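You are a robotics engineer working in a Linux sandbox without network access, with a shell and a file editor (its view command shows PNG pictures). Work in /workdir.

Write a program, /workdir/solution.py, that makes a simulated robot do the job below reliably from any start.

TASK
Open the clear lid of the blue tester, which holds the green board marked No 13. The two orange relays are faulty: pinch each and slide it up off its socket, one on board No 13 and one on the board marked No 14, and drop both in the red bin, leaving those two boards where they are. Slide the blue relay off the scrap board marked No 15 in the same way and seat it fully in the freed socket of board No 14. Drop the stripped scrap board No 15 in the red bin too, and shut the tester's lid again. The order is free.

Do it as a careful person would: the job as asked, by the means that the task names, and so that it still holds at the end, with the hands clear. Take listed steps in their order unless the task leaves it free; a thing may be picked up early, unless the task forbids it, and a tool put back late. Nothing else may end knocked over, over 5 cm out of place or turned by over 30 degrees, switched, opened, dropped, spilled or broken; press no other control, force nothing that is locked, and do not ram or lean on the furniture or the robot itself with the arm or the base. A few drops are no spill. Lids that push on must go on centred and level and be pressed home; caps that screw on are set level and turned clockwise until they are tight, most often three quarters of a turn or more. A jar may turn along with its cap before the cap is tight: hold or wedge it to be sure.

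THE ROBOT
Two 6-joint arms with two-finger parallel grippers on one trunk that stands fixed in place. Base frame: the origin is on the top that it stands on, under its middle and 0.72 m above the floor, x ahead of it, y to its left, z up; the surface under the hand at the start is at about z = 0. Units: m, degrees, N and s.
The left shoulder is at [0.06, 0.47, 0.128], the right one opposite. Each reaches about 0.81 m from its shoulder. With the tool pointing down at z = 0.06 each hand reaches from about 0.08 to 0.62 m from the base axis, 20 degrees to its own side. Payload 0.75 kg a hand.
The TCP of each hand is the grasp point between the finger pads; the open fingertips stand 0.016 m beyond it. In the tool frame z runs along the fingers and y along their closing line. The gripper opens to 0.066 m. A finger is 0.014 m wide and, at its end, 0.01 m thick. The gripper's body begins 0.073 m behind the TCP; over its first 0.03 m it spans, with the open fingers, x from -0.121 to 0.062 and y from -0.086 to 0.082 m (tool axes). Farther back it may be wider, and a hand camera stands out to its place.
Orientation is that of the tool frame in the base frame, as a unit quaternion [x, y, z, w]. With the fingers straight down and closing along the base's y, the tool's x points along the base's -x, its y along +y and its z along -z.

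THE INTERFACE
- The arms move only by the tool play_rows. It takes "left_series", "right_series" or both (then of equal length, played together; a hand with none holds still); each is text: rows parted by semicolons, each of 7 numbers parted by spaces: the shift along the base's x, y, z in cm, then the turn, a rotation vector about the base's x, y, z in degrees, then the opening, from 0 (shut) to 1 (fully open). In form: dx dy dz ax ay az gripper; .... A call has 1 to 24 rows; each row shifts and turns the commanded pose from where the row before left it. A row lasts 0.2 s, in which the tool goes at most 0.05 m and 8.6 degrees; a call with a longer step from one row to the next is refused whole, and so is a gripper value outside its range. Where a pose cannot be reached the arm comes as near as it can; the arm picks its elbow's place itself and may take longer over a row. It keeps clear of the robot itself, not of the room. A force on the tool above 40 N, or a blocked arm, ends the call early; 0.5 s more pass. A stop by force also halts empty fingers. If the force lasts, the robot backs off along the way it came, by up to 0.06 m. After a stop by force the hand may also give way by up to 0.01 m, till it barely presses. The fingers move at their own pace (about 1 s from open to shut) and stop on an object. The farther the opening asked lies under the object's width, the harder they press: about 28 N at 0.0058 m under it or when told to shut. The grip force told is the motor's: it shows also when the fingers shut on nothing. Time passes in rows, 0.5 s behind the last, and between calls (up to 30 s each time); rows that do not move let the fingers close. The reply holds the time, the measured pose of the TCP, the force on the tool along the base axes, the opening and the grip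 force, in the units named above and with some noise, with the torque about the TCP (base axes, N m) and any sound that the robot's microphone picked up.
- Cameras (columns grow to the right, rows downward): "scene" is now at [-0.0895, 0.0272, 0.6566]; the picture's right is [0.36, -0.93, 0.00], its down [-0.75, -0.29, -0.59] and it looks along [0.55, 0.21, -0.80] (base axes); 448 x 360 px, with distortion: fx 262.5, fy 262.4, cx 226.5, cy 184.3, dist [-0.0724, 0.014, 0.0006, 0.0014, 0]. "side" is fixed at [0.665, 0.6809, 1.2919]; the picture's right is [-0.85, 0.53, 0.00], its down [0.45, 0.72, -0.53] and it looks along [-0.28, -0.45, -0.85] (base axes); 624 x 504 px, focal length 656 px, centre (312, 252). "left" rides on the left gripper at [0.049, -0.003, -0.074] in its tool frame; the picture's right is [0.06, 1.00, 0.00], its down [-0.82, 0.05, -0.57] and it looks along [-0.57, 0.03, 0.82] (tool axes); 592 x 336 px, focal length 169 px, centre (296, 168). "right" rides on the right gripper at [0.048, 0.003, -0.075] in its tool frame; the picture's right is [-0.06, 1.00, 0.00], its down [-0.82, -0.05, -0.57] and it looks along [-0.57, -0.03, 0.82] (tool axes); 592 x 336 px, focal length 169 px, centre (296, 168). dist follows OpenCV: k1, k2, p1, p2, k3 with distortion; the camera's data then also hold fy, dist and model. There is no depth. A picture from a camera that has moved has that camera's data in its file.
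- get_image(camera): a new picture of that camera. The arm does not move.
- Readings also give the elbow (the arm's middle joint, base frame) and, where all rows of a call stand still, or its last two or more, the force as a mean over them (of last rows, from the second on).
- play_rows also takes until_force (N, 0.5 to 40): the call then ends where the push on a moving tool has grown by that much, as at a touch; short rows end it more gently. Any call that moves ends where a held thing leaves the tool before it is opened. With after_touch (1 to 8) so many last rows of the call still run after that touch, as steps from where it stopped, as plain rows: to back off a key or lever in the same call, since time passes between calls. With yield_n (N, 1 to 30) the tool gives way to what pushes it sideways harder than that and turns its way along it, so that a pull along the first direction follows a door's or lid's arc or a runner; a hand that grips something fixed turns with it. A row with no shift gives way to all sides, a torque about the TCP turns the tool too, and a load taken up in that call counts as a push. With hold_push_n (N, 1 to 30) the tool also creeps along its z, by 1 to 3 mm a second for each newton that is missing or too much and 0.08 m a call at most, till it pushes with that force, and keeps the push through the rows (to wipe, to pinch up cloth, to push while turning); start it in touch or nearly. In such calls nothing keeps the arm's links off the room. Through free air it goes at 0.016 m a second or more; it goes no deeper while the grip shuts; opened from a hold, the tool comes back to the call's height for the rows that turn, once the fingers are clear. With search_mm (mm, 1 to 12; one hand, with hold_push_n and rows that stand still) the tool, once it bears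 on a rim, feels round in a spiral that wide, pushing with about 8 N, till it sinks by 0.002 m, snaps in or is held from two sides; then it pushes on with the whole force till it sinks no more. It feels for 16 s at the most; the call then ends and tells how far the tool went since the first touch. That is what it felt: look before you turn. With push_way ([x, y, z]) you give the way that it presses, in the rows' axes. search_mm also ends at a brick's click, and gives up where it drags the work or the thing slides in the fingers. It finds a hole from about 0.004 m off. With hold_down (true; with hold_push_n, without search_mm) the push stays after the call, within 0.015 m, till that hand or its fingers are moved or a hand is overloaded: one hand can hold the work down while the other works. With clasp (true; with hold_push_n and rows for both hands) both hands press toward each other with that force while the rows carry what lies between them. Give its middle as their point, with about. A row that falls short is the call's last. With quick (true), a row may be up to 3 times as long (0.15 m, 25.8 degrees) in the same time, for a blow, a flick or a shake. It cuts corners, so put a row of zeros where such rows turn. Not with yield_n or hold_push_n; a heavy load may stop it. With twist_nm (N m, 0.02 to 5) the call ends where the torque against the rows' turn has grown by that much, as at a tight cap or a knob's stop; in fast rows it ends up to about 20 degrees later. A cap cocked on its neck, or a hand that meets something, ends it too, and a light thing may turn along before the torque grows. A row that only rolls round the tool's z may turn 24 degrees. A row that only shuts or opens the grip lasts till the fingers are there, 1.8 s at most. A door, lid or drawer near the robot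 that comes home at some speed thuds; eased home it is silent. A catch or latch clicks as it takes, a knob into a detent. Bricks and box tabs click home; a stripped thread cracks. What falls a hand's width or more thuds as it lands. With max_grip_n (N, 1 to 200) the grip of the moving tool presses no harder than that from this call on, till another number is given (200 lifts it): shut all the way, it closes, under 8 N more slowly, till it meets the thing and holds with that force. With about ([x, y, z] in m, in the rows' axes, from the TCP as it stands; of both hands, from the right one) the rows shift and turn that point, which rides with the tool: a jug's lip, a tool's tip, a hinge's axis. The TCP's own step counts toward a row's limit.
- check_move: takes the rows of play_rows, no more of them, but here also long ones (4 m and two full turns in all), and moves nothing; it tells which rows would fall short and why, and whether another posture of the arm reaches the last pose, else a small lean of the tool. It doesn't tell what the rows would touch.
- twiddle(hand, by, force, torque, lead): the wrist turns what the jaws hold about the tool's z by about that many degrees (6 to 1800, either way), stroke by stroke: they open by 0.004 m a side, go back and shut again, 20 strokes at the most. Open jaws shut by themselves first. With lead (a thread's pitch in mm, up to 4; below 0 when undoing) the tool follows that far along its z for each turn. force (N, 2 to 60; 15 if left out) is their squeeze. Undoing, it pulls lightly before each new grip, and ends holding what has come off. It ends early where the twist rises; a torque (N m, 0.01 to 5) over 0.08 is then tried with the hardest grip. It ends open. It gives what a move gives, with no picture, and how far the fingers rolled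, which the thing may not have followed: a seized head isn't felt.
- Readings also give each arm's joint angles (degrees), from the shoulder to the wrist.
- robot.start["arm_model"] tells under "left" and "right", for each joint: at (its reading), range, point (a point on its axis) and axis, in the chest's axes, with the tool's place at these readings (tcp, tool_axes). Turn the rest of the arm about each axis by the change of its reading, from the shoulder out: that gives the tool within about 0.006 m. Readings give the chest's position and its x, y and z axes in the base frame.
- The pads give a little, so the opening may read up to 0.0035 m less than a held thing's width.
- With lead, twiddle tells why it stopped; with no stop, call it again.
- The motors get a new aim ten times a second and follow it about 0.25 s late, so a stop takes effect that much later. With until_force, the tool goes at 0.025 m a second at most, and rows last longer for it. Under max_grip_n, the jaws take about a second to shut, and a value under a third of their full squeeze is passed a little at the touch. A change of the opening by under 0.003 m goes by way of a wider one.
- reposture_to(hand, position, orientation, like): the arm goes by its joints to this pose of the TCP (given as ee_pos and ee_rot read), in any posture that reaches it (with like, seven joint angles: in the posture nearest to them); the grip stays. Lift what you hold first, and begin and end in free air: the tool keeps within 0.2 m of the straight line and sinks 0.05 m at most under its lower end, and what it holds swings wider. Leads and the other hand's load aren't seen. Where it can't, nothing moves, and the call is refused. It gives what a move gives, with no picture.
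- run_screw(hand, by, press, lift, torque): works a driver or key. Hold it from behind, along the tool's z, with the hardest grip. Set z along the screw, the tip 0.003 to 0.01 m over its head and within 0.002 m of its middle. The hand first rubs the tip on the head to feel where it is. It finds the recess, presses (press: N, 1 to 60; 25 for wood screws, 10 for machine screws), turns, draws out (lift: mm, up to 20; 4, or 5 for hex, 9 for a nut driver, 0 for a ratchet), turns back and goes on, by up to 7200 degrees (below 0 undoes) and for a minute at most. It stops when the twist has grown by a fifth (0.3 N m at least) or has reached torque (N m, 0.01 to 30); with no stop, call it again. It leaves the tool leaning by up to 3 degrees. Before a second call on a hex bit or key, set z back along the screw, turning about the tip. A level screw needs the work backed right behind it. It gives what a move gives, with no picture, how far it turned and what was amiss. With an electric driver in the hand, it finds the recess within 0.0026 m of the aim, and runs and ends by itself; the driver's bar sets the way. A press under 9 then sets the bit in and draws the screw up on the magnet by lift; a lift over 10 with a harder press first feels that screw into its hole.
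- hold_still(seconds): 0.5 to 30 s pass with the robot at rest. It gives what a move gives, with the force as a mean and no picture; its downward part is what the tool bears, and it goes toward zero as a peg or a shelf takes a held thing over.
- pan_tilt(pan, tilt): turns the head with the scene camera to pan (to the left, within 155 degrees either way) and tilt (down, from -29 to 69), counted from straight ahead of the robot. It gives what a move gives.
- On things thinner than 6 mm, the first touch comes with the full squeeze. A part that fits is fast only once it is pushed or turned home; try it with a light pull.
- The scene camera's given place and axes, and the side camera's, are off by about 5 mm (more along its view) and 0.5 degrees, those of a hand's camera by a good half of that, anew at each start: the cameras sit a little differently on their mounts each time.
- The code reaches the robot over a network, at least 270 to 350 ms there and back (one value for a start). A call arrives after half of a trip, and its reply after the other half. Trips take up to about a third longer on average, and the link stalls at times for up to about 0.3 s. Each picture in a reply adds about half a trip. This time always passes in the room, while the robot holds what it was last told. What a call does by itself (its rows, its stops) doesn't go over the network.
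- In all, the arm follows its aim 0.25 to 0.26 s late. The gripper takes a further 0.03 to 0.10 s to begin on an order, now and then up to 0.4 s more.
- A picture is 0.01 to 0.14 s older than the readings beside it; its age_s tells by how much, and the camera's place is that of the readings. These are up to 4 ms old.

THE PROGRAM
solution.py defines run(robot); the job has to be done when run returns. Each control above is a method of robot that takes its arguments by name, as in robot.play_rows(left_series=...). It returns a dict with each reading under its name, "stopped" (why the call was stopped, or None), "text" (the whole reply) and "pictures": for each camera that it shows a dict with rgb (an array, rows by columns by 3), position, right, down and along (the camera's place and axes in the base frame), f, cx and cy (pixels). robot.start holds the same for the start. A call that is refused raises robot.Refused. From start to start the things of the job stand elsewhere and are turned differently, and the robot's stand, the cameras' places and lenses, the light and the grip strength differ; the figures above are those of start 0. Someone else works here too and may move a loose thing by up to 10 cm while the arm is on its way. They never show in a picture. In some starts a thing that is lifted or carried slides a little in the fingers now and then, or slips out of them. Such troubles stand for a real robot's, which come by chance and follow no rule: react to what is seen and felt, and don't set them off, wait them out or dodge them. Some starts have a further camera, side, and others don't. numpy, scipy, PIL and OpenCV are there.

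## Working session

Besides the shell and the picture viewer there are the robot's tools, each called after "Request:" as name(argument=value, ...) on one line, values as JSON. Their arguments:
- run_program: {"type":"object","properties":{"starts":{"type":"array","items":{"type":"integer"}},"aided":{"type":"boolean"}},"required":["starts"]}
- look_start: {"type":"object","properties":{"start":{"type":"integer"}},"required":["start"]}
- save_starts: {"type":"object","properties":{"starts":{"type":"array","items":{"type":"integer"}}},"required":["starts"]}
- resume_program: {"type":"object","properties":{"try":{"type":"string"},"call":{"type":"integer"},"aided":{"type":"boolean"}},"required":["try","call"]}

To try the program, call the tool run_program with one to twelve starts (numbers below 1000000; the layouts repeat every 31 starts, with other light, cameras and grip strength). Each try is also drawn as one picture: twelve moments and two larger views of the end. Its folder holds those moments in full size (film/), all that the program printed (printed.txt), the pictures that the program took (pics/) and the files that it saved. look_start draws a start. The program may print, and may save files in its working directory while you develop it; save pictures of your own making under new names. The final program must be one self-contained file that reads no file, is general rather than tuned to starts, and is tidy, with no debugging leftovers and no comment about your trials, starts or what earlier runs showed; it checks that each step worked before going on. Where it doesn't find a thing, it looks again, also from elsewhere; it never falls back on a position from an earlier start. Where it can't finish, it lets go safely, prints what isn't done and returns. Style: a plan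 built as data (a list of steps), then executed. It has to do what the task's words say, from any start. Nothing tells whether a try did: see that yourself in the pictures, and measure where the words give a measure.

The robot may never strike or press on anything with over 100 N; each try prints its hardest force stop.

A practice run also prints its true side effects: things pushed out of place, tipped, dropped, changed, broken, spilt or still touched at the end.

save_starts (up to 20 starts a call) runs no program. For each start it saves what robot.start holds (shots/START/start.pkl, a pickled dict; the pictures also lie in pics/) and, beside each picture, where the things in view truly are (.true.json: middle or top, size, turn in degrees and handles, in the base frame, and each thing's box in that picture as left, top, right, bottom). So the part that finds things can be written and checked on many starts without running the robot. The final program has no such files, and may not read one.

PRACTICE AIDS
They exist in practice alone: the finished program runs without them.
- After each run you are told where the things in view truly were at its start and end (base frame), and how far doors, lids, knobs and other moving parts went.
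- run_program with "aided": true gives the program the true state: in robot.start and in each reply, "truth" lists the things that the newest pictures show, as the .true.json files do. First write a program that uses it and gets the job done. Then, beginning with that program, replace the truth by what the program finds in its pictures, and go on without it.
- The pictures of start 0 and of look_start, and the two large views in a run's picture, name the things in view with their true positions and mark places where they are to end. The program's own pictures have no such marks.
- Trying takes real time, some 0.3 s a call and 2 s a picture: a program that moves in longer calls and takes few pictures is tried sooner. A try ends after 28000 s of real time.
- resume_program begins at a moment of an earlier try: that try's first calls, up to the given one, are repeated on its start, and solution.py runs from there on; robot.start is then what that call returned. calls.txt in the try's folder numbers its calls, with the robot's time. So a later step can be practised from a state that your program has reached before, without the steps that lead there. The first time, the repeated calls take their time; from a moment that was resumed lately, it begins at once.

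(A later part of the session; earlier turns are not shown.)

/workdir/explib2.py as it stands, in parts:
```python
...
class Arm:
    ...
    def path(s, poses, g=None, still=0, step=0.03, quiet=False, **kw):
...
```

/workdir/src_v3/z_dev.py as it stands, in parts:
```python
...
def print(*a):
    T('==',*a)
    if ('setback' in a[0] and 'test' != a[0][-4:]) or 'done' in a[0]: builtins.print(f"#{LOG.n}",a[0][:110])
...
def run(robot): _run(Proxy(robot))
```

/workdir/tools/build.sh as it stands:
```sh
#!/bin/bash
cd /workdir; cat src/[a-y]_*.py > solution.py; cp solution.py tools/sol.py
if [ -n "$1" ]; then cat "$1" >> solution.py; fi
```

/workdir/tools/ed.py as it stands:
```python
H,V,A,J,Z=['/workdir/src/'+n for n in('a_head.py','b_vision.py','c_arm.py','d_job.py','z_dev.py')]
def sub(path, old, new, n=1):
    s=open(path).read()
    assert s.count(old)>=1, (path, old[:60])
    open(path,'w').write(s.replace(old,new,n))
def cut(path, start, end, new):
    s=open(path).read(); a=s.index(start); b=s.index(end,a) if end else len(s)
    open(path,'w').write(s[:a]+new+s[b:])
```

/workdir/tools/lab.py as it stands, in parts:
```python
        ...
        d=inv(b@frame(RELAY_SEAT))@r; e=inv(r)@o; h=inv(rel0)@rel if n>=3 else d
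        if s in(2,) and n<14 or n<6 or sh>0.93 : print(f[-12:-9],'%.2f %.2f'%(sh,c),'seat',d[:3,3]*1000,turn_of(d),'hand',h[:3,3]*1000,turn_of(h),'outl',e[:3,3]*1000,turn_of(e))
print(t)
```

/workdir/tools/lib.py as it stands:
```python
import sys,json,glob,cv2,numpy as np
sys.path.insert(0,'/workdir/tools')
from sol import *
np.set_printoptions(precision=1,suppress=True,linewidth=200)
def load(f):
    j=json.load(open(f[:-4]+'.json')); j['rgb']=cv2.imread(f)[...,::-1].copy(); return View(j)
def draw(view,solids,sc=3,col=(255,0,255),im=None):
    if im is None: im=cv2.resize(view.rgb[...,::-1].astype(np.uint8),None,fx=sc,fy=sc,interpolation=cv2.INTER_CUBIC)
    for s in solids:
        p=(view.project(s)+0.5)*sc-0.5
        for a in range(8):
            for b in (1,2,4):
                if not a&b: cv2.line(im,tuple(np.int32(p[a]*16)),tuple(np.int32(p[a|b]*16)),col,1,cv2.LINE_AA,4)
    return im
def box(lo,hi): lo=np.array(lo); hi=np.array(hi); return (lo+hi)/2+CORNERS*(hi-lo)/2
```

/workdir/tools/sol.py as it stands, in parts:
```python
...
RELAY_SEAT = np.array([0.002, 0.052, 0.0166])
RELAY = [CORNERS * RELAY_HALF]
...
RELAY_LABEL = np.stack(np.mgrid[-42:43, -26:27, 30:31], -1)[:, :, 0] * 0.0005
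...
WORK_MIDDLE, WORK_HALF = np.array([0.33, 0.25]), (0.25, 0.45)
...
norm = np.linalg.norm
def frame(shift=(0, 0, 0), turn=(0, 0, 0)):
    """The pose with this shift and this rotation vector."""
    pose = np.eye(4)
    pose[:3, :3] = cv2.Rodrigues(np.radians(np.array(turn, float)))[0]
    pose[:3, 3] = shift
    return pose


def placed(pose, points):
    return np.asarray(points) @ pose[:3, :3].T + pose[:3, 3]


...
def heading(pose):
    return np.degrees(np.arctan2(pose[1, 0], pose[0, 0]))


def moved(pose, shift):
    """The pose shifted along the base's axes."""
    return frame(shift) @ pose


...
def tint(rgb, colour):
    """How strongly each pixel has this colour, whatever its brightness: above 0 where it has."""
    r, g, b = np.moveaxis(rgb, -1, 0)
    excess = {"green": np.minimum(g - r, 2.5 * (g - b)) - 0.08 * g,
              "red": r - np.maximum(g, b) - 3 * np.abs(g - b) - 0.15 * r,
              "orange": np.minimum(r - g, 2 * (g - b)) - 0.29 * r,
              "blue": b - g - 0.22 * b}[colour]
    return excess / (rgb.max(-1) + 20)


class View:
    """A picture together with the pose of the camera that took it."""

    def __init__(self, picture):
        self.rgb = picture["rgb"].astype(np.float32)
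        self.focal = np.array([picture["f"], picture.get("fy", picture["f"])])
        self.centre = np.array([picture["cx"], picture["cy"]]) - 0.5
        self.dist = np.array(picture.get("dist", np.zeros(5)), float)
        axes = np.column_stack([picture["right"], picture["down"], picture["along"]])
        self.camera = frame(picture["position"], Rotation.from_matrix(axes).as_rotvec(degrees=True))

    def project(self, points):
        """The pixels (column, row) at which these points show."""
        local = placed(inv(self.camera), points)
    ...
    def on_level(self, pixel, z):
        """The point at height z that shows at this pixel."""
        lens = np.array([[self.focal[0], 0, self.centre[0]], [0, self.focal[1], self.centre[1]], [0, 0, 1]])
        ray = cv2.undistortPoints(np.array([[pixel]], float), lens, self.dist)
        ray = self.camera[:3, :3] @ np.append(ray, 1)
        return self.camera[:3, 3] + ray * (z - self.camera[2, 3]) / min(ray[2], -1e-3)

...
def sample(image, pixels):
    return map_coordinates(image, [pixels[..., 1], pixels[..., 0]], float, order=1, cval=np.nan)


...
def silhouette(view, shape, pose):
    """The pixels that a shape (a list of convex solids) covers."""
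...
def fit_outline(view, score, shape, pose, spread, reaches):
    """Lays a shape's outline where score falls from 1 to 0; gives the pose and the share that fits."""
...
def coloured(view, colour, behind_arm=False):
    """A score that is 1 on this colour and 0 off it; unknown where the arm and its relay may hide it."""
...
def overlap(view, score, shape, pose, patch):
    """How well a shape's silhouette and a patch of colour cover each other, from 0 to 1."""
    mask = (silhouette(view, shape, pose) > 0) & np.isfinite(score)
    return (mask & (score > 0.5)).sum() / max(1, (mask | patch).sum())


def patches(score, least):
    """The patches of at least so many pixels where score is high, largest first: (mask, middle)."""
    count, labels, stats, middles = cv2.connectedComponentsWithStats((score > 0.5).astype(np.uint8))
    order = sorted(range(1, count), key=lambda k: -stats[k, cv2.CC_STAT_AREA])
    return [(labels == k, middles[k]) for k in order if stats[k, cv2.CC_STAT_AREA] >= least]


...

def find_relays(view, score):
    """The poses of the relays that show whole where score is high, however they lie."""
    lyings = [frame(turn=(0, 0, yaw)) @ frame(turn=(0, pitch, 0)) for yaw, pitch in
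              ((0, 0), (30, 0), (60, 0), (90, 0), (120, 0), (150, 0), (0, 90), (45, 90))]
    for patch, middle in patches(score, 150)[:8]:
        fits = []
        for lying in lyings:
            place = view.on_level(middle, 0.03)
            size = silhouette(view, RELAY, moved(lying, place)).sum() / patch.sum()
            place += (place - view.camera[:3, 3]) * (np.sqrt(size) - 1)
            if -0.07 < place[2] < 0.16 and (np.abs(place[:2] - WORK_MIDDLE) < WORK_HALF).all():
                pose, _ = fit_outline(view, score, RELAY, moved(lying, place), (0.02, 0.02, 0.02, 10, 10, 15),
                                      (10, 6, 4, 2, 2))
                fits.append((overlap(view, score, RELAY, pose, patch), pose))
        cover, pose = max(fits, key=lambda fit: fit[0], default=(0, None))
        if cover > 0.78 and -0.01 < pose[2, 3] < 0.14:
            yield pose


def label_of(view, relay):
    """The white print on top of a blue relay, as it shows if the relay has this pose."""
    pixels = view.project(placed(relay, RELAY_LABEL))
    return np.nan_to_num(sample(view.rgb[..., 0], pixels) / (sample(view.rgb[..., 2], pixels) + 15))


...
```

View /workdir/view/a.png

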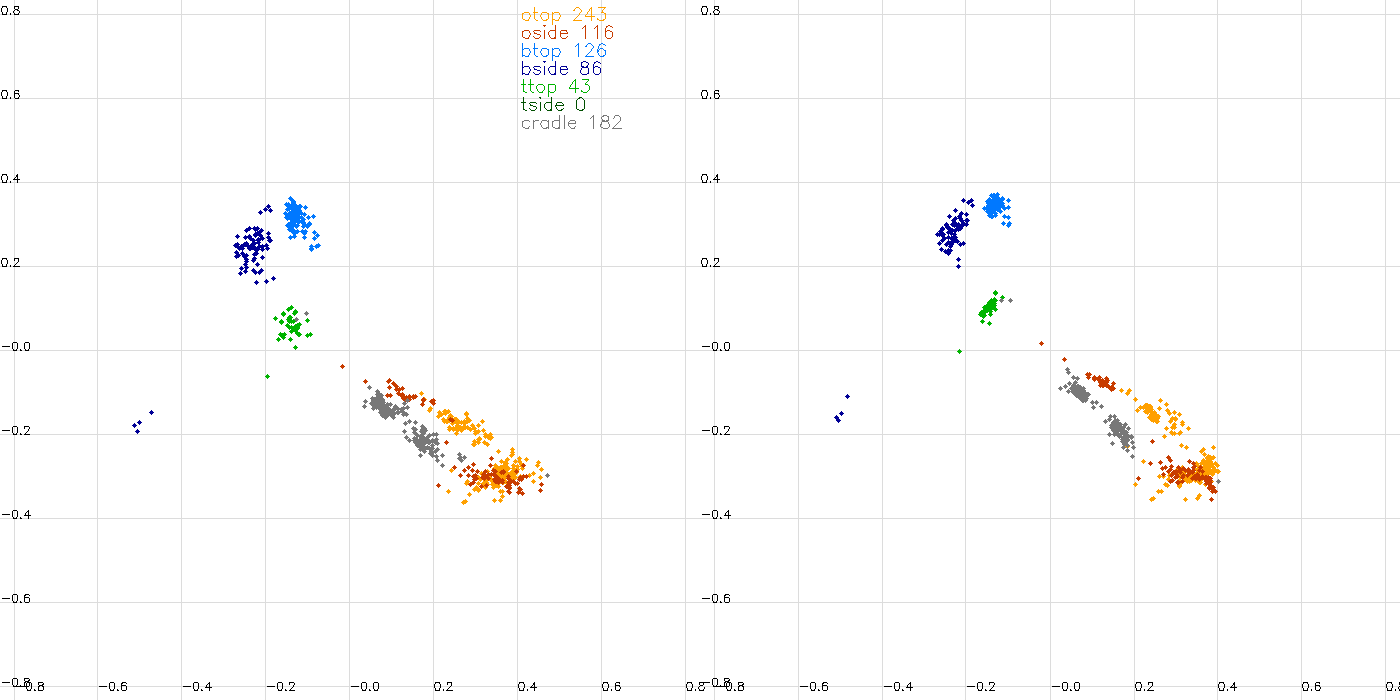

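```bash
cd /workdir/tools; cat > /tmp/e1.py <<'E'
from ed import *
sub(V,'''              "orange": np.minimum(r - g, 2 * (g - b)) - 0.29 * r,''','''              "orange": np.minimum(0.48 * r - b, 2 * np.minimum(1.3 * (r - g), g - b) - 0.29 * r),''')
sub(V,'''    """A picture together with the pose of the camera that took it."""

    def __init__(self, picture):
        self.rgb = picture["rgb"].astype(np.float32)
''','''    """A picture, freed of its colour cast, together with the pose of the camera that took it."""

    def __init__(self, picture):
        rgb = picture["rgb"].astype(np.float32)
        greys = rgb[(np.ptp(rgb, axis=-1) < 0.35 * rgb.max(-1)) & (rgb.max(-1) < 245)]
        self.rgb = rgb / np.median(greys / greys.mean(1, keepdims=True), 0)
''')
cut(V,'def find_relays(','def label_of(','''def find_relays(view, score):
    """The relays that show whole where score is high, however they lie: (how well it fits, pose)."""
    lyings = [frame(turn=(0, 0, yaw)) @ frame(turn=(0, pitch, 0)) for yaw, pitch in
              ((0, 0), (30, 0), (60, 0), (90, 0), (120, 0), (150, 0), (0, 90), (45, 90))]
    for patch, middle in patches(score, 120)[:10]:
        hull = np.zeros(patch.shape, np.uint8)
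        cv2.fillConvexPoly(hull, cv2.convexHull(np.argwhere(patch.T)), 1)
        if patch.sum() < 0.65 * hull.sum():
            continue
        filled = np.maximum(score, cv2.erode(hull, np.ones((3, 3))))
        for lying in lyings:
            place = view.on_level(middle, 0.03)
            size = silhouette(view, RELAY, moved(lying, place)).sum() / hull.sum()
            place += (place - view.camera[:3, 3]) * (np.sqrt(size) - 1)
            if -0.07 < place[2] < 0.14 and (np.abs(place[:2] - WORK_MIDDLE) < WORK_HALF).all():
                pose, share = fit_outline(view, filled, RELAY, moved(lying, place), (0.02, 0.02, 0.02, 8, 8, 15),
                                          (10, 6, 4, 2, 2))
                cover = overlap(view, filled, RELAY, pose, hull > 0)
                if cover > 0.78:
                    yield cover + 0.1 * share, pose


''')
E
python /tmp/e1.py; cd ..; tools/build.sh src/z_dev.py
cat > tools/strays.py <<'E'
import sys,re,pickle; sys.path.insert(0,'/workdir/tools')
from lib import *
def pairs(run):
    d='/workdir/runs/'+run
    tr=[l for l in open(d+'/trace.txt') if '   truth ' in l]
    fs=[f for f in sorted(glob.glob(d+'/pics/*.png')) if '/000_' not in f]
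    assert len(tr)==len(fs),(len(tr),len(fs))
    for l,f in zip(tr,fs):
        th=[(n,np.array(eval(c)),float(y),float(t or 0)) for n,c,y,t in re.findall(r'(relay|circu)(\[[^\]]*\])([-0-9.]+)/([0-9.]*)',l)]
        yield int(l.split()[0][1:]),f,th
E
cat > /tmp/c5.py <<'E'
from strays import *
import time
def score_of(v,colour,level):
    return cv2.morphologyEx(np.clip(0.5+(tint(v.rgb,colour)-level)/0.25,0,1),cv2.MORPH_CLOSE,np.ones((5,5)))
for run,a,b in(('014_start2',84,121),('014_start17',116,141),('014_start12',130,260),('014_start1',84,140)):
    for n,f,th in pairs(run):
        if not(a<=n<=b and 'left' in f): continue
        v=load(f); t=[t for t in th if t[0]=='relay' and t[1][2]<0.03 and t[1][1]>0.03]
        if not t: continue
        t=t[0]; px=v.project(t[1]); 
        if not(20<px[0]<570 and 15<px[1]<135) or norm(v.camera[:3,3]-t[1])>0.4: continue
        t0=time.time(); out=[]
        for level in(-0.05,0,0.06,0.12):
            r=sorted(find_relays(v,score_of(v,'blue',level)),key=lambda x:-x[0])
            good=[x for x in r if norm(x[1][:3,3]-t[1])<0.04]; bad=[x for x in r if norm(x[1][:3,3]-t[1])>=0.04]
            out.append(('%.2f %s h%.0f e%.0f'%(good[0][0],np.int32(1000*(good[0][1][:3,3]-t[1])),heading(good[0][1])%180,np.degrees(np.arcsin(abs(good[0][1][2,0])))) if good else '-')+(' BAD%.2f z%.0f'%(bad[0][0],1000*bad[0][1][2,3]) if bad else ''))
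        print(run[-2:],f[-12:-9],'d%.0f'%(1000*norm(v.camera[:3,3]-t[1])),'%.0f/%.0f'%((t[2]+90)%180,t[3]),' | '.join(out),'%.0fs'%(time.time()-t0),flush=True)
E
cd tools; OMP_NUM_THREADS=1 timeout 560 python /tmp/c5.py 2>&1 || PYTHONPATH=. OMP_NUM_THREADS=1 timeout 560 python /tmp/c5.py
```

```text
Traceback (most recent call last):
  File "/tmp/c5.py", line 1, in <module>
    from strays import *
ModuleNotFoundError: No module named 'strays'Traceback (most recent call last):
  File "/tmp/e1.py", line 1, in <module>
    from ed import *
ModuleNotFoundError: No module named 'ed'
Traceback (most recent call last):
  File "/tmp/c5.py", line 1, in <module>
    from strays import *
  File "/workdir/tools/strays.py", line 2, in <module>
    from lib import *
  File "/workdir/tools/lib.py", line 1, in <module>
    import sys,json,glob,cv2,numpy as np
ModuleNotFoundError: No module named 'cv2'
```

```bash
cd /workdir; echo $PYTHONPATH; cat > tools/py <<'E'
#!/bin/bash
PYTHONPATH=/workdir/tools:$PYTHONPATH OMP_NUM_THREADS=1 OPENBLAS_NUM_THREADS=1 exec python "$@"
E
chmod +x tools/py; tools/py /tmp/e1.py; tools/build.sh src/z_dev.py; timeout 560 tools/py /tmp/c5.py
```

```text
t2 112 d165 77/180 - | 0.93 [ 6  0 -2] h74 e6 | 0.90 [ 8  0 -4] h73 e6 | - 2s
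t2 116 d282 77/180 1.01 [11  2  0] h76 e1 BAD0.91 z167 | 1.01 [ 14   5 -10] h75 e4 BAD0.90 z165 | 1.00 [ 16   9 -21] h75 e5 BAD0.90 z185 | 0.94 [ 16   9 -21] h98 e73 BAD0.95 z-26 3s
t2 118 d186 77/180 1.04 [6 0 0] h73 e6 | 1.03 [ 7  0 -3] h73 e6 | 1.00 [ 14   0 -16] h72 e15 | - 2s
t2 121 d274 77/180 1.01 [ 7  1 22] h108 e67 BAD0.93 z70 | 1.01 [ 15   4 -13] h74 e9 BAD0.96 z57 | 0.99 [ 18   4 -25] h75 e12 BAD0.94 z54 | - BAD0.87 z-51 3s
t2 126 d187 77/180 1.03 [6 0 0] h74 e4 | 1.03 [ 7  0 -1] h74 e4 | 0.95 [ 11   1 -12] h67 e11 | - 2s
t2 128 d285 77/180 0.92 [10  0  8] h75 e2 | 1.01 [13  3 -3] h76 e2 | 1.00 [ 17  10 -22] h76 e6 BAD0.89 z163 | 0.93 [ 18  11 -27] h97 e69 BAD0.93 z-25 2s
t2 130 d177 77/180 1.03 [6 1 0] h76 e5 | 1.03 [ 6  0 -2] h73 e6 | 1.01 [ 10   0 -10] h72 e10 | - 2s
t2 135 d282 77/180 - | 1.02 [ 14   1 -18] h77 e3 | 1.00 [ 17  -1 -30] h78 e6 | 0.99 [ 17   0 -25] h43 e64 BAD1.00 z-36 2s
t2 139 d350 77/180 0.93 [  3   0 -21] h114 e79 | 0.92 [  6 -10 -36] h115 e80 BAD0.90 z-31 | 0.87 [  8  -4 -33] h79 e2 BAD0.90 z-35 | - 2s
t2 144 d356 77/180 - BAD0.84 z82 | 1.01 [8 0 0] h86 e82 | 1.01 [ 10  11 -13] h67 e79 | 1.01 [ 13  23 -27] h76 e74 BAD0.99 z-16 3s
t2 146 d183 77/180 1.03 [6 0 0] h73 e6 | 1.03 [ 7  0 -3] h73 e6 | 0.98 [ 8  0 -5] h78 e1 | - 1s
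17 152 d297 153/178 0.99 [-15  -2  -2] h152 e2 | 0.98 [-13  -4  -7] h152 e1 | 0.97 [ -7  -5 -20] h153 e1 | 0.86 [ -8  -6 -21] h167 e83 BAD0.88 z-46 2s
17 154 d292 153/178 0.99 [-13   0  -5] h152 e4 | 0.97 [-12   0  -9] h152 e2 | 0.91 [ -7   0 -23] h153 e2 | - 2s
17 156 d272 153/178 1.05 [-12   0   8] h152 e2 BAD0.87 z61 | 1.03 [-13   0   8] h152 e6 | 1.03 [-13   0  -1] h153 e2 | 1.02 [-16   0 -15] h153 e5 2s
17 158 d326 153/178 0.99 [-15 -10   1] h151 e4 | 0.97 [-13 -14  -4] h150 e3 | 0.94 [ -5 -28 -25] h152 e2 | 0.86 [-10 -23 -21] h54 e74 BAD0.88 z-40 3s
17 161 d311 153/178 1.05 [-14 -13   6] h151 e5 BAD0.86 z-12 | 1.04 [-14 -16   2] h151 e5 BAD0.86 z-13 | 1.04 [-15 -21  -4] h151 e5 | - 2s
17 170 d295 153/178 1.04 [ -1 -14  32] h94 e73 BAD0.96 z54 | 1.02 [-7  7 -1] h155 e12 | 1.01 [-8 10 -5] h155 e12 BAD0.99 z59 | 1.01 [-3  3  1] h76 e75 BAD0.96 z-17 3s
12 170 d339 59/90 - | - BAD0.95 z6 | - BAD0.94 z-7 | - BAD0.90 z-35 2s
12 180 d158 59/90 1.03 [ 4 11 -2] h146 e7 | 1.02 [ 4 10 -1] h144 e1 | 1.03 [ 6 12 -8] h146 e11 | 1.02 [  8  13 -12] h147 e12 3s
12 182 d148 59/90 1.04 [ 4  7 -3] h144 e2 | 1.02 [ 5  7 -6] h143 e1 | 1.03 [ 7  7 -9] h143 e1 | 0.89 [  7   7 -12] h145 e4 2s
12 185 d144 59/90 - BAD0.87 z54 | 1.05 [14 -4 11] h145 e2 | 1.05 [14 -3 10] h146 e2 | 1.04 [16 -1  9] h145 e2 3s
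12 187 d123 59/90 0.85 [ -1 -17  22] h92 e4 | 1.06 [13 -5 10] h145 e2 | 1.06 [14 -4  9] h145 e2 | 1.05 [15 -2  8] h146 e4 3s
12 206 d283 96/90 1.01 [23  7 -1] h96 e14 BAD0.86 z61 | 1.04 [26  6 -9] h89 e6 | 0.99 [ 29   7 -17] h89 e6 BAD0.85 z-13 | - BAD0.97 z-13 5s
12 208 d181 96/90 1.03 [10  3  1] h91 e4 BAD1.06 z112 | 1.03 [11  3 -1] h91 e3 BAD1.07 z112 | 1.02 [13  5 -7] h95 e14 BAD1.07 z113 | 0.99 [ 20   5 -20] h98 e23 BAD1.05 z110 5s
12 210 d270 96/90 1.03 [24  5  3] h91 e2 | 1.02 [26  7 -1] h91 e2 | 1.02 [29 11 -8] h89 e4 BAD0.92 z-4 | - BAD0.98 z-27 3s
12 230 d338 96/90 1.02 [ 10   8 -13] h93 e5 | 1.00 [ 12   4 -19] h92 e5 BAD0.99 z170 | 0.96 [ 15   0 -26] h94 e4 BAD1.00 z170 | - BAD0.99 z169 5s
12 232 d178 96/90 1.00 [10  1  2] h91 e3 | 1.01 [15  1 -8] h84 e11 | 0.99 [ 17   2 -14] h83 e13 | 0.89 [ 23   2 -24] h73 e21 4s
12 234 d129 96/90 1.04 [ 6  1 -1] h90 e3 BAD0.96 z54 | 1.04 [ 6  1 -2] h89 e3 BAD0.94 z39 | 1.02 [ 7  1 -4] h89 e2 BAD0.95 z40 | 0.92 [ 10   2 -12] h80 e20 BAD0.91 z34 4s
12 239 d141 96/90 1.00 [ -2 -12  -1] h89 e5 BAD1.03 z110 | 1.00 [ -1 -13  -3] h89 e5 BAD1.07 z115 | 0.97 [ -2 -17  -8] h88 e2 BAD1.07 z114 | 0.98 [  0 -28 -20] h92 e18 BAD1.07 z113 5s
12 261 d363 175/90 1.02 [  7   6 -14] h91 e4 BAD1.04 z184 | 1.00 [ 10   1 -19] h91 e2 BAD0.97 z161 | 0.99 [ 13  -2 -25] h92 e3 BAD0.98 z161 | - BAD0.98 z159 4s
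12 263 d173 175/90 0.99 [12  0 -3] h84 e5 | 0.99 [14  1 -6] h84 e5 | 0.99 [15  1 -9] h85 e5 | - BAD0.93 z-15 5s
12 265 d256 175/90 1.05 [19  9 -9] h93 e16 | 1.03 [15  6 10] h119 e62 | 1.02 [ 23   9 -20] h93 e14 | 1.02 [ 24   7 -20] h113 e56 BAD1.01 z-16 3s
12 267 d174 175/90 1.03 [10  1  1] h87 e2 | 1.01 [11  2 -1] h88 e3 | 1.02 [13  4 -5] h92 e16 | 0.99 [ 20   2 -18] h79 e18 6s
12 269 d142 175/90 1.03 [7 1 0] h88 e2 BAD0.96 z86 | 1.03 [ 7  1 -2] h87 e2 BAD0.87 z75 | 1.01 [ 8  1 -4] h88 e4 BAD0.86 z71 | 0.95 [ 13   1 -11] h79 e16 BAD0.87 z88 6s
12 279 d356 175/90 1.01 [  8   7 -14] h90 e4 BAD1.02 z184 | 1.00 [ 11   2 -20] h90 e3 BAD0.97 z165 | 0.97 [ 15  -4 -29] h89 e3 BAD0.97 z164 | - BAD0.97 z164 4s
12 281 d173 175/90 1.04 [10  1  1] h88 e4 BAD1.03 z119 | 1.04 [11  1  0] h88 e2 BAD1.01 z114 | 1.04 [14  1 -6] h85 e5 BAD1.00 z113 | 0.91 [ 20   2 -16] h81 e9 BAD1.00 z111 5s
12 283 d257 175/90 1.00 [22  2  4] h87 e0 | 0.99 [25  4  0] h87 e0 | 1.00 [29  8 -7] h84 e3 BAD0.93 z-4 | - BAD0.90 z-59 2s
12 293 d356 175/90 1.02 [  9   6 -14] h89 e3 BAD1.07 z194 | 1.00 [ 11   3 -19] h90 e4 BAD0.99 z173 | 0.98 [ 15  -2 -28] h89 e3 BAD0.99 z172 | - BAD0.98 z170 5s
12 295 d178 175/90 1.04 [9 0 3] h87 e1 BAD0.86 z97 | 1.03 [11  0  0] h85 e4 BAD0.86 z97 | 1.04 [12  0 -1] h87 e2 BAD0.89 z102 | 0.96 [ 21   2 -16] h80 e11 BAD0.92 z107 5s
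12 297 d261 175/90 0.93 [ 28  10 -14] h119 e54 BAD0.88 z-9 | - BAD0.93 z-11 | - BAD0.92 z-23 | - 2s
t1 113 d298 44/90 1.00 [15  6 -6] h62 e3 | 1.01 [ 18   7 -12] h63 e1 | 0.97 [ 24  10 -24] h62 e4 BAD0.96 z-12 | - 2s
t1 115 d178 44/90 1.04 [ 9  5 -3] h63 e2 | 1.03 [ 9  5 -6] h63 e1 | 1.02 [ 11   5 -10] h63 e2 | 0.98 [ 16   6 -23] h60 e11 3s
t1 117 d144 44/90 1.04 [ 8  4 -3] h62 e1 | 1.04 [ 9  4 -5] h62 e2 | 1.01 [10  5 -9] h62 e4 | 0.93 [ 15   2 -23] h62 e0 3s
t1 121 d149 44/90 0.93 [ 7  1 -2] h64 e1 | 0.98 [ 5  2 -4] h64 e1 | 0.96 [ 5  2 -6] h65 e2 | 0.90 [  3  10 -32] h50 e73 BAD0.91 z-35 3s
t1 123 d121 44/90 0.96 [ 7  1 -3] h64 e1 | 0.96 [ 7  1 -4] h64 e1 | 0.94 [ 7  1 -4] h63 e4 | 0.89 [  5   8 -23] h65 e15 3s
t1 140 d273 93/180 1.04 [12  6  0] h91 e6 | 1.03 [14  8 -8] h94 e10 | 1.00 [ 16   6 -12] h91 e5 | - BAD0.93 z-22 2s
t1 142 d188 93/180 1.04 [10  6  0] h92 e4 | 1.04 [11  6 -3] h92 e2 | 1.04 [12  6 -6] h92 e1 | - 2s
t1 144 d272 93/180 1.02 [14  8 -4] h91 e3 | 1.03 [15  8 -9] h91 e3 | 1.02 [ 15   8 -11] h91 e0 | 0.94 [ 16   8 -13] h121 e66 BAD0.94 z-26 3s
t1 147 d188 93/180 1.04 [10  6  0] h92 e4 | 1.05 [11  6 -2] h92 e4 | 1.04 [12  6 -6] h92 e4 | - 2s
t1 149 d288 93/180 1.05 [14  8 -1] h93 e2 | 1.03 [14 11 -7] h93 e1 | 1.03 [ 15  15 -16] h92 e2 | 0.97 [ 14  14 -10] h133 e85 BAD0.98 z-22 3s
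t1 151 d182 93/180 1.04 [9 6 0] h92 e5 | 1.04 [10  6 -2] h92 e5 | 1.04 [12  6 -6] h92 e3 | - 2s
t1 156 d269 93/180 1.03 [ 9  8 -8] h91 e4 | 1.03 [  9   7 -11] h91 e3 | 1.04 [ 10   7 -14] h92 e1 | - 2s
t1 158 d179 93/180 1.04 [9 5 0] h92 e2 | 1.04 [10  6 -2] h92 e4 | 1.04 [12  6 -5] h92 e3 | - 2s
t1 160 d146 93/180 1.05 [ 9  5 -1] h92 e4 | 1.05 [10  5 -2] h92 e4 | 1.05 [10  5 -4] h92 e3 | 0.96 [ 17   6 -13] h106 e23 2s
t1 164 d151 93/180 - | 1.05 [14  0  3] h92 e1 | 1.04 [16  0  2] h92 e1 | 0.96 [23  1 -7] h60 e23 2s
t1 166 d116 93/180 0.84 [-6  4 18] h30 e1 | 1.05 [12  0  3] h92 e1 | 1.05 [13  0  2] h92 e1 | 0.90 [ 28   0 -17] h118 e20 3s
```

```bash
cd /workdir; cat > /tmp/c6.py <<'E'
from lib import *
import pickle
r=pickle.load(open('/tmp/fits.pkl','rb'))
rows=[]
for f,n,p,c in r:
    v=load(f); seat=p@frame(RELAY_SEAT)
    m=silhouette(v,RELAY,seat)>0
    if m.sum()<200: continue
    top=v.project(placed(seat,RELAY_LABEL))
    colr='blue' if n==15 else 'orange'
    rows.append((n,(tint(v.rgb,colr)[m]>0).mean(),(sample(coloured(v,colr),top)>0.5).mean(),(tint(v.rgb,'orange' if n==15 else 'blue')[m]>0).mean(),f))
for n in (13,14,15):
    a=np.array([x[1:4] for x in rows if x[0]==n])
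    print(n,len(a),np.histogram(a[:,0],np.arange(0,1.05,0.1))[0],np.histogram(a[:,1],np.arange(0,1.05,0.1))[0],a[:,2].max())
mid=[x for x in rows if 0.1<x[1]<0.5]
for x in mid[:30]: print(x[0],'%.2f %.2f'%x[1:3],x[4][14:])
ims=[]
for f in ['015_start19/pics/045_left.png','015_start19/pics/056_left.png','015_start19/pics/058_left.png','014_start17/pics/154_left.png']+[x[4][14:] for x in mid[:2]]:
    v=load('/workdir/runs/'+f); s=coloured(v,'orange')
    ims.append(np.vstack([v.rgb[:200,:,::-1].clip(0,255),np.repeat(s[:200,:,None],3,2)*255]).astype(np.uint8))
cv2.imwrite('/workdir/view/a.png',np.vstack([np.hstack(ims[:3]),np.hstack(ims[3:6])]))
E
tools/py /tmp/c6.py
```

```text
13 215 [140   0   0   0   1   8  20   8   2  36] [141   3   1   4   2   6   3   6   2  47] 0.0
14 278 [168   0   0   0   0   1   1   1  15  92] [170   1   0   0   0   0   0   0   0 107] 0.9023815137939165
15 158 [ 27   0   0   0   0   3   1  13 110   4] [31  0  0  0  0  0  1  0 79 47] 0.0
13 0.48 0.00 015_start19/pics/045_left.pngTraceback (most recent call last):
  File "/tmp/c6.py", line 21, in <module>
    cv2.imwrite('/workdir/view/a.png',np.vstack([np.hstack(ims[:3]),np.hstack(ims[3:6])]))
                                      ~~~~~~~~~^^^^^^^^^^^^^^^^^^^^^^^^^^^^^^^^^^^^^^^^^^
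    return _nx.concatenate(arrs, 0, dtype=dtype, casting=casting)
           ~~~~~~~~~~~~~~~^^^^^^^^^^^^^^^^^^^^^^^^^^^^^^^^^^^^^^^
ValueError: all the input array dimensions except for the concatenation axis must match exactly, but along dimension 1, the array at index 0 has size 1776 and the array at index 1 has size 1184
```

View /workdir/view/a.png

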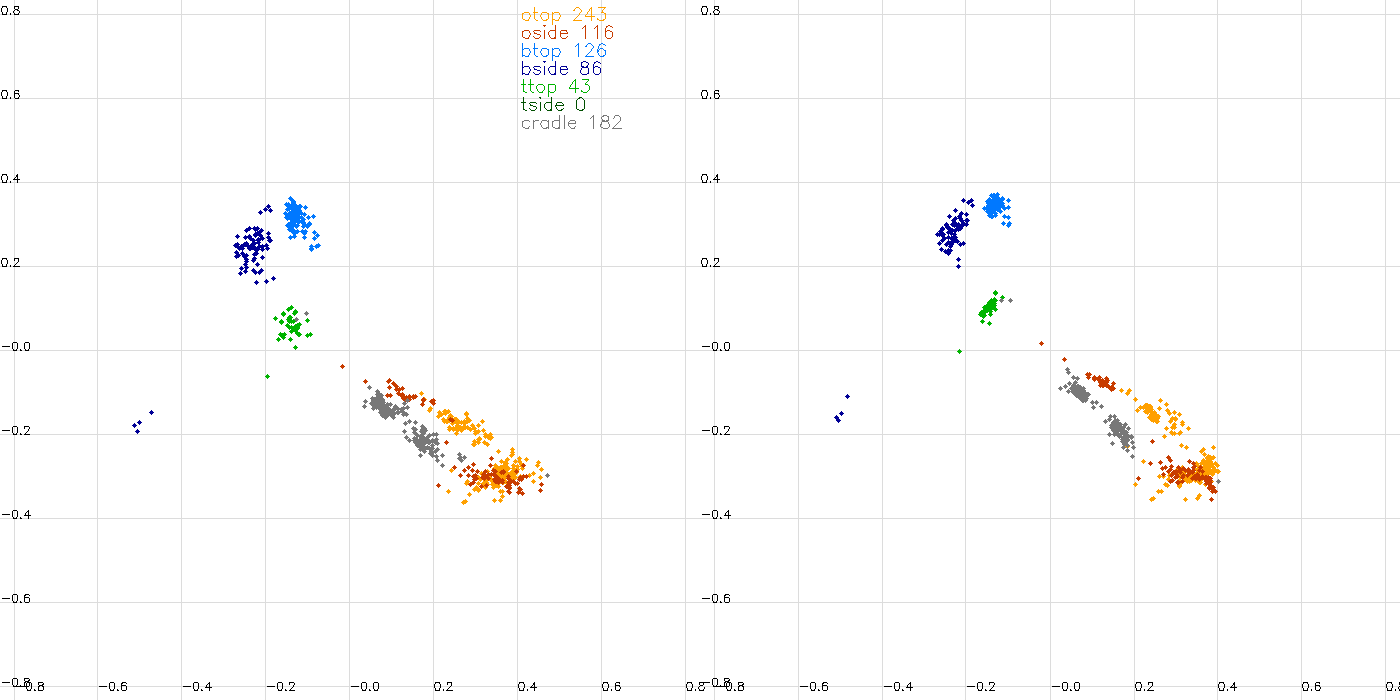

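```bash
cd /workdir; sed -i 's/mid=\[x for x in rows if 0.1<x\[1\]<0.5\]/mid=[x for x in rows if 0.1<x[1]<0.65][::4]/' /tmp/c6.py; tools/py /tmp/c6.py; tools/py -c "
from lib import *
v=load('/workdir/runs/015_start19/pics/045_left.png'); print(v.rgb[125:138:3,298:325:6].round().reshape(-1,3)); print(v.rgb[100,300:320:8], v.rgb[22,310:360:15], v.rgb[60,358:368:3])"
```

```text
13 215 [140   0   0   0   1   8  20   8   2  36] [141   3   1   4   2   6   3   6   2  47] 0.0
14 278 [168   0   0   0   0   1   1   1  15  92] [170   1   0   0   0   0   0   0   0 107] 0.9023815137939165
15 158 [ 27   0   0   0   0   3   1  13 110   4] [31  0  0  0  0  0  1  0 79 47] 0.0
13 0.63 0.95 012_start10/pics/053_left.png
13 0.65 0.22 012_start13/pics/047_left.png
14 0.56 0.00 013_start15/pics/061_left.png
14 0.64 0.00 015_start17/pics/064_left.png
13 0.63 0.53 015_start19/pics/065_left.png
13 0.58 0.13 015_start24/pics/057_left.png
13 0.60 0.91 015_start25/pics/056_left.png
[[243. 189. 125.]
 [243. 197. 126.]
 [230. 168. 128.]
 [243. 192. 129.]
 [243. 186. 132.]
 [240. 183. 120.]
 [243. 197. 130.]
 [219. 154. 111.]
 [243. 199. 133.]
 [242. 195. 131.]
 [237. 180. 115.]
 [243. 200. 128.]
 [243. 189. 130.]
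 [243. 197. 136.]
 [243. 203. 138.]
 [238. 180. 116.]
 [243. 191. 126.]
 [239. 174. 124.]
 [226. 165. 117.]
 [243. 210. 151.]
 [239. 181. 120.]
 [240. 188. 121.]
 [243. 188. 126.]
 [241. 188. 128.]
 [243. 206. 163.]]
[[169.8  97.5  40.6]
 [163.1  92.6  33.1]
 [160.3  90.6  35.2]] [[224.2 187.2 144.2]
 [226.1 188.2 144.2]
 [216.5 179.3 135.6]
 [196.5 155.7 107.9]] [[122.1 111.3 103.6]
 [172.7 139.9 104.7]
 [218.4 183.3 144.2]
 [217.5 181.3 141. ]]
```

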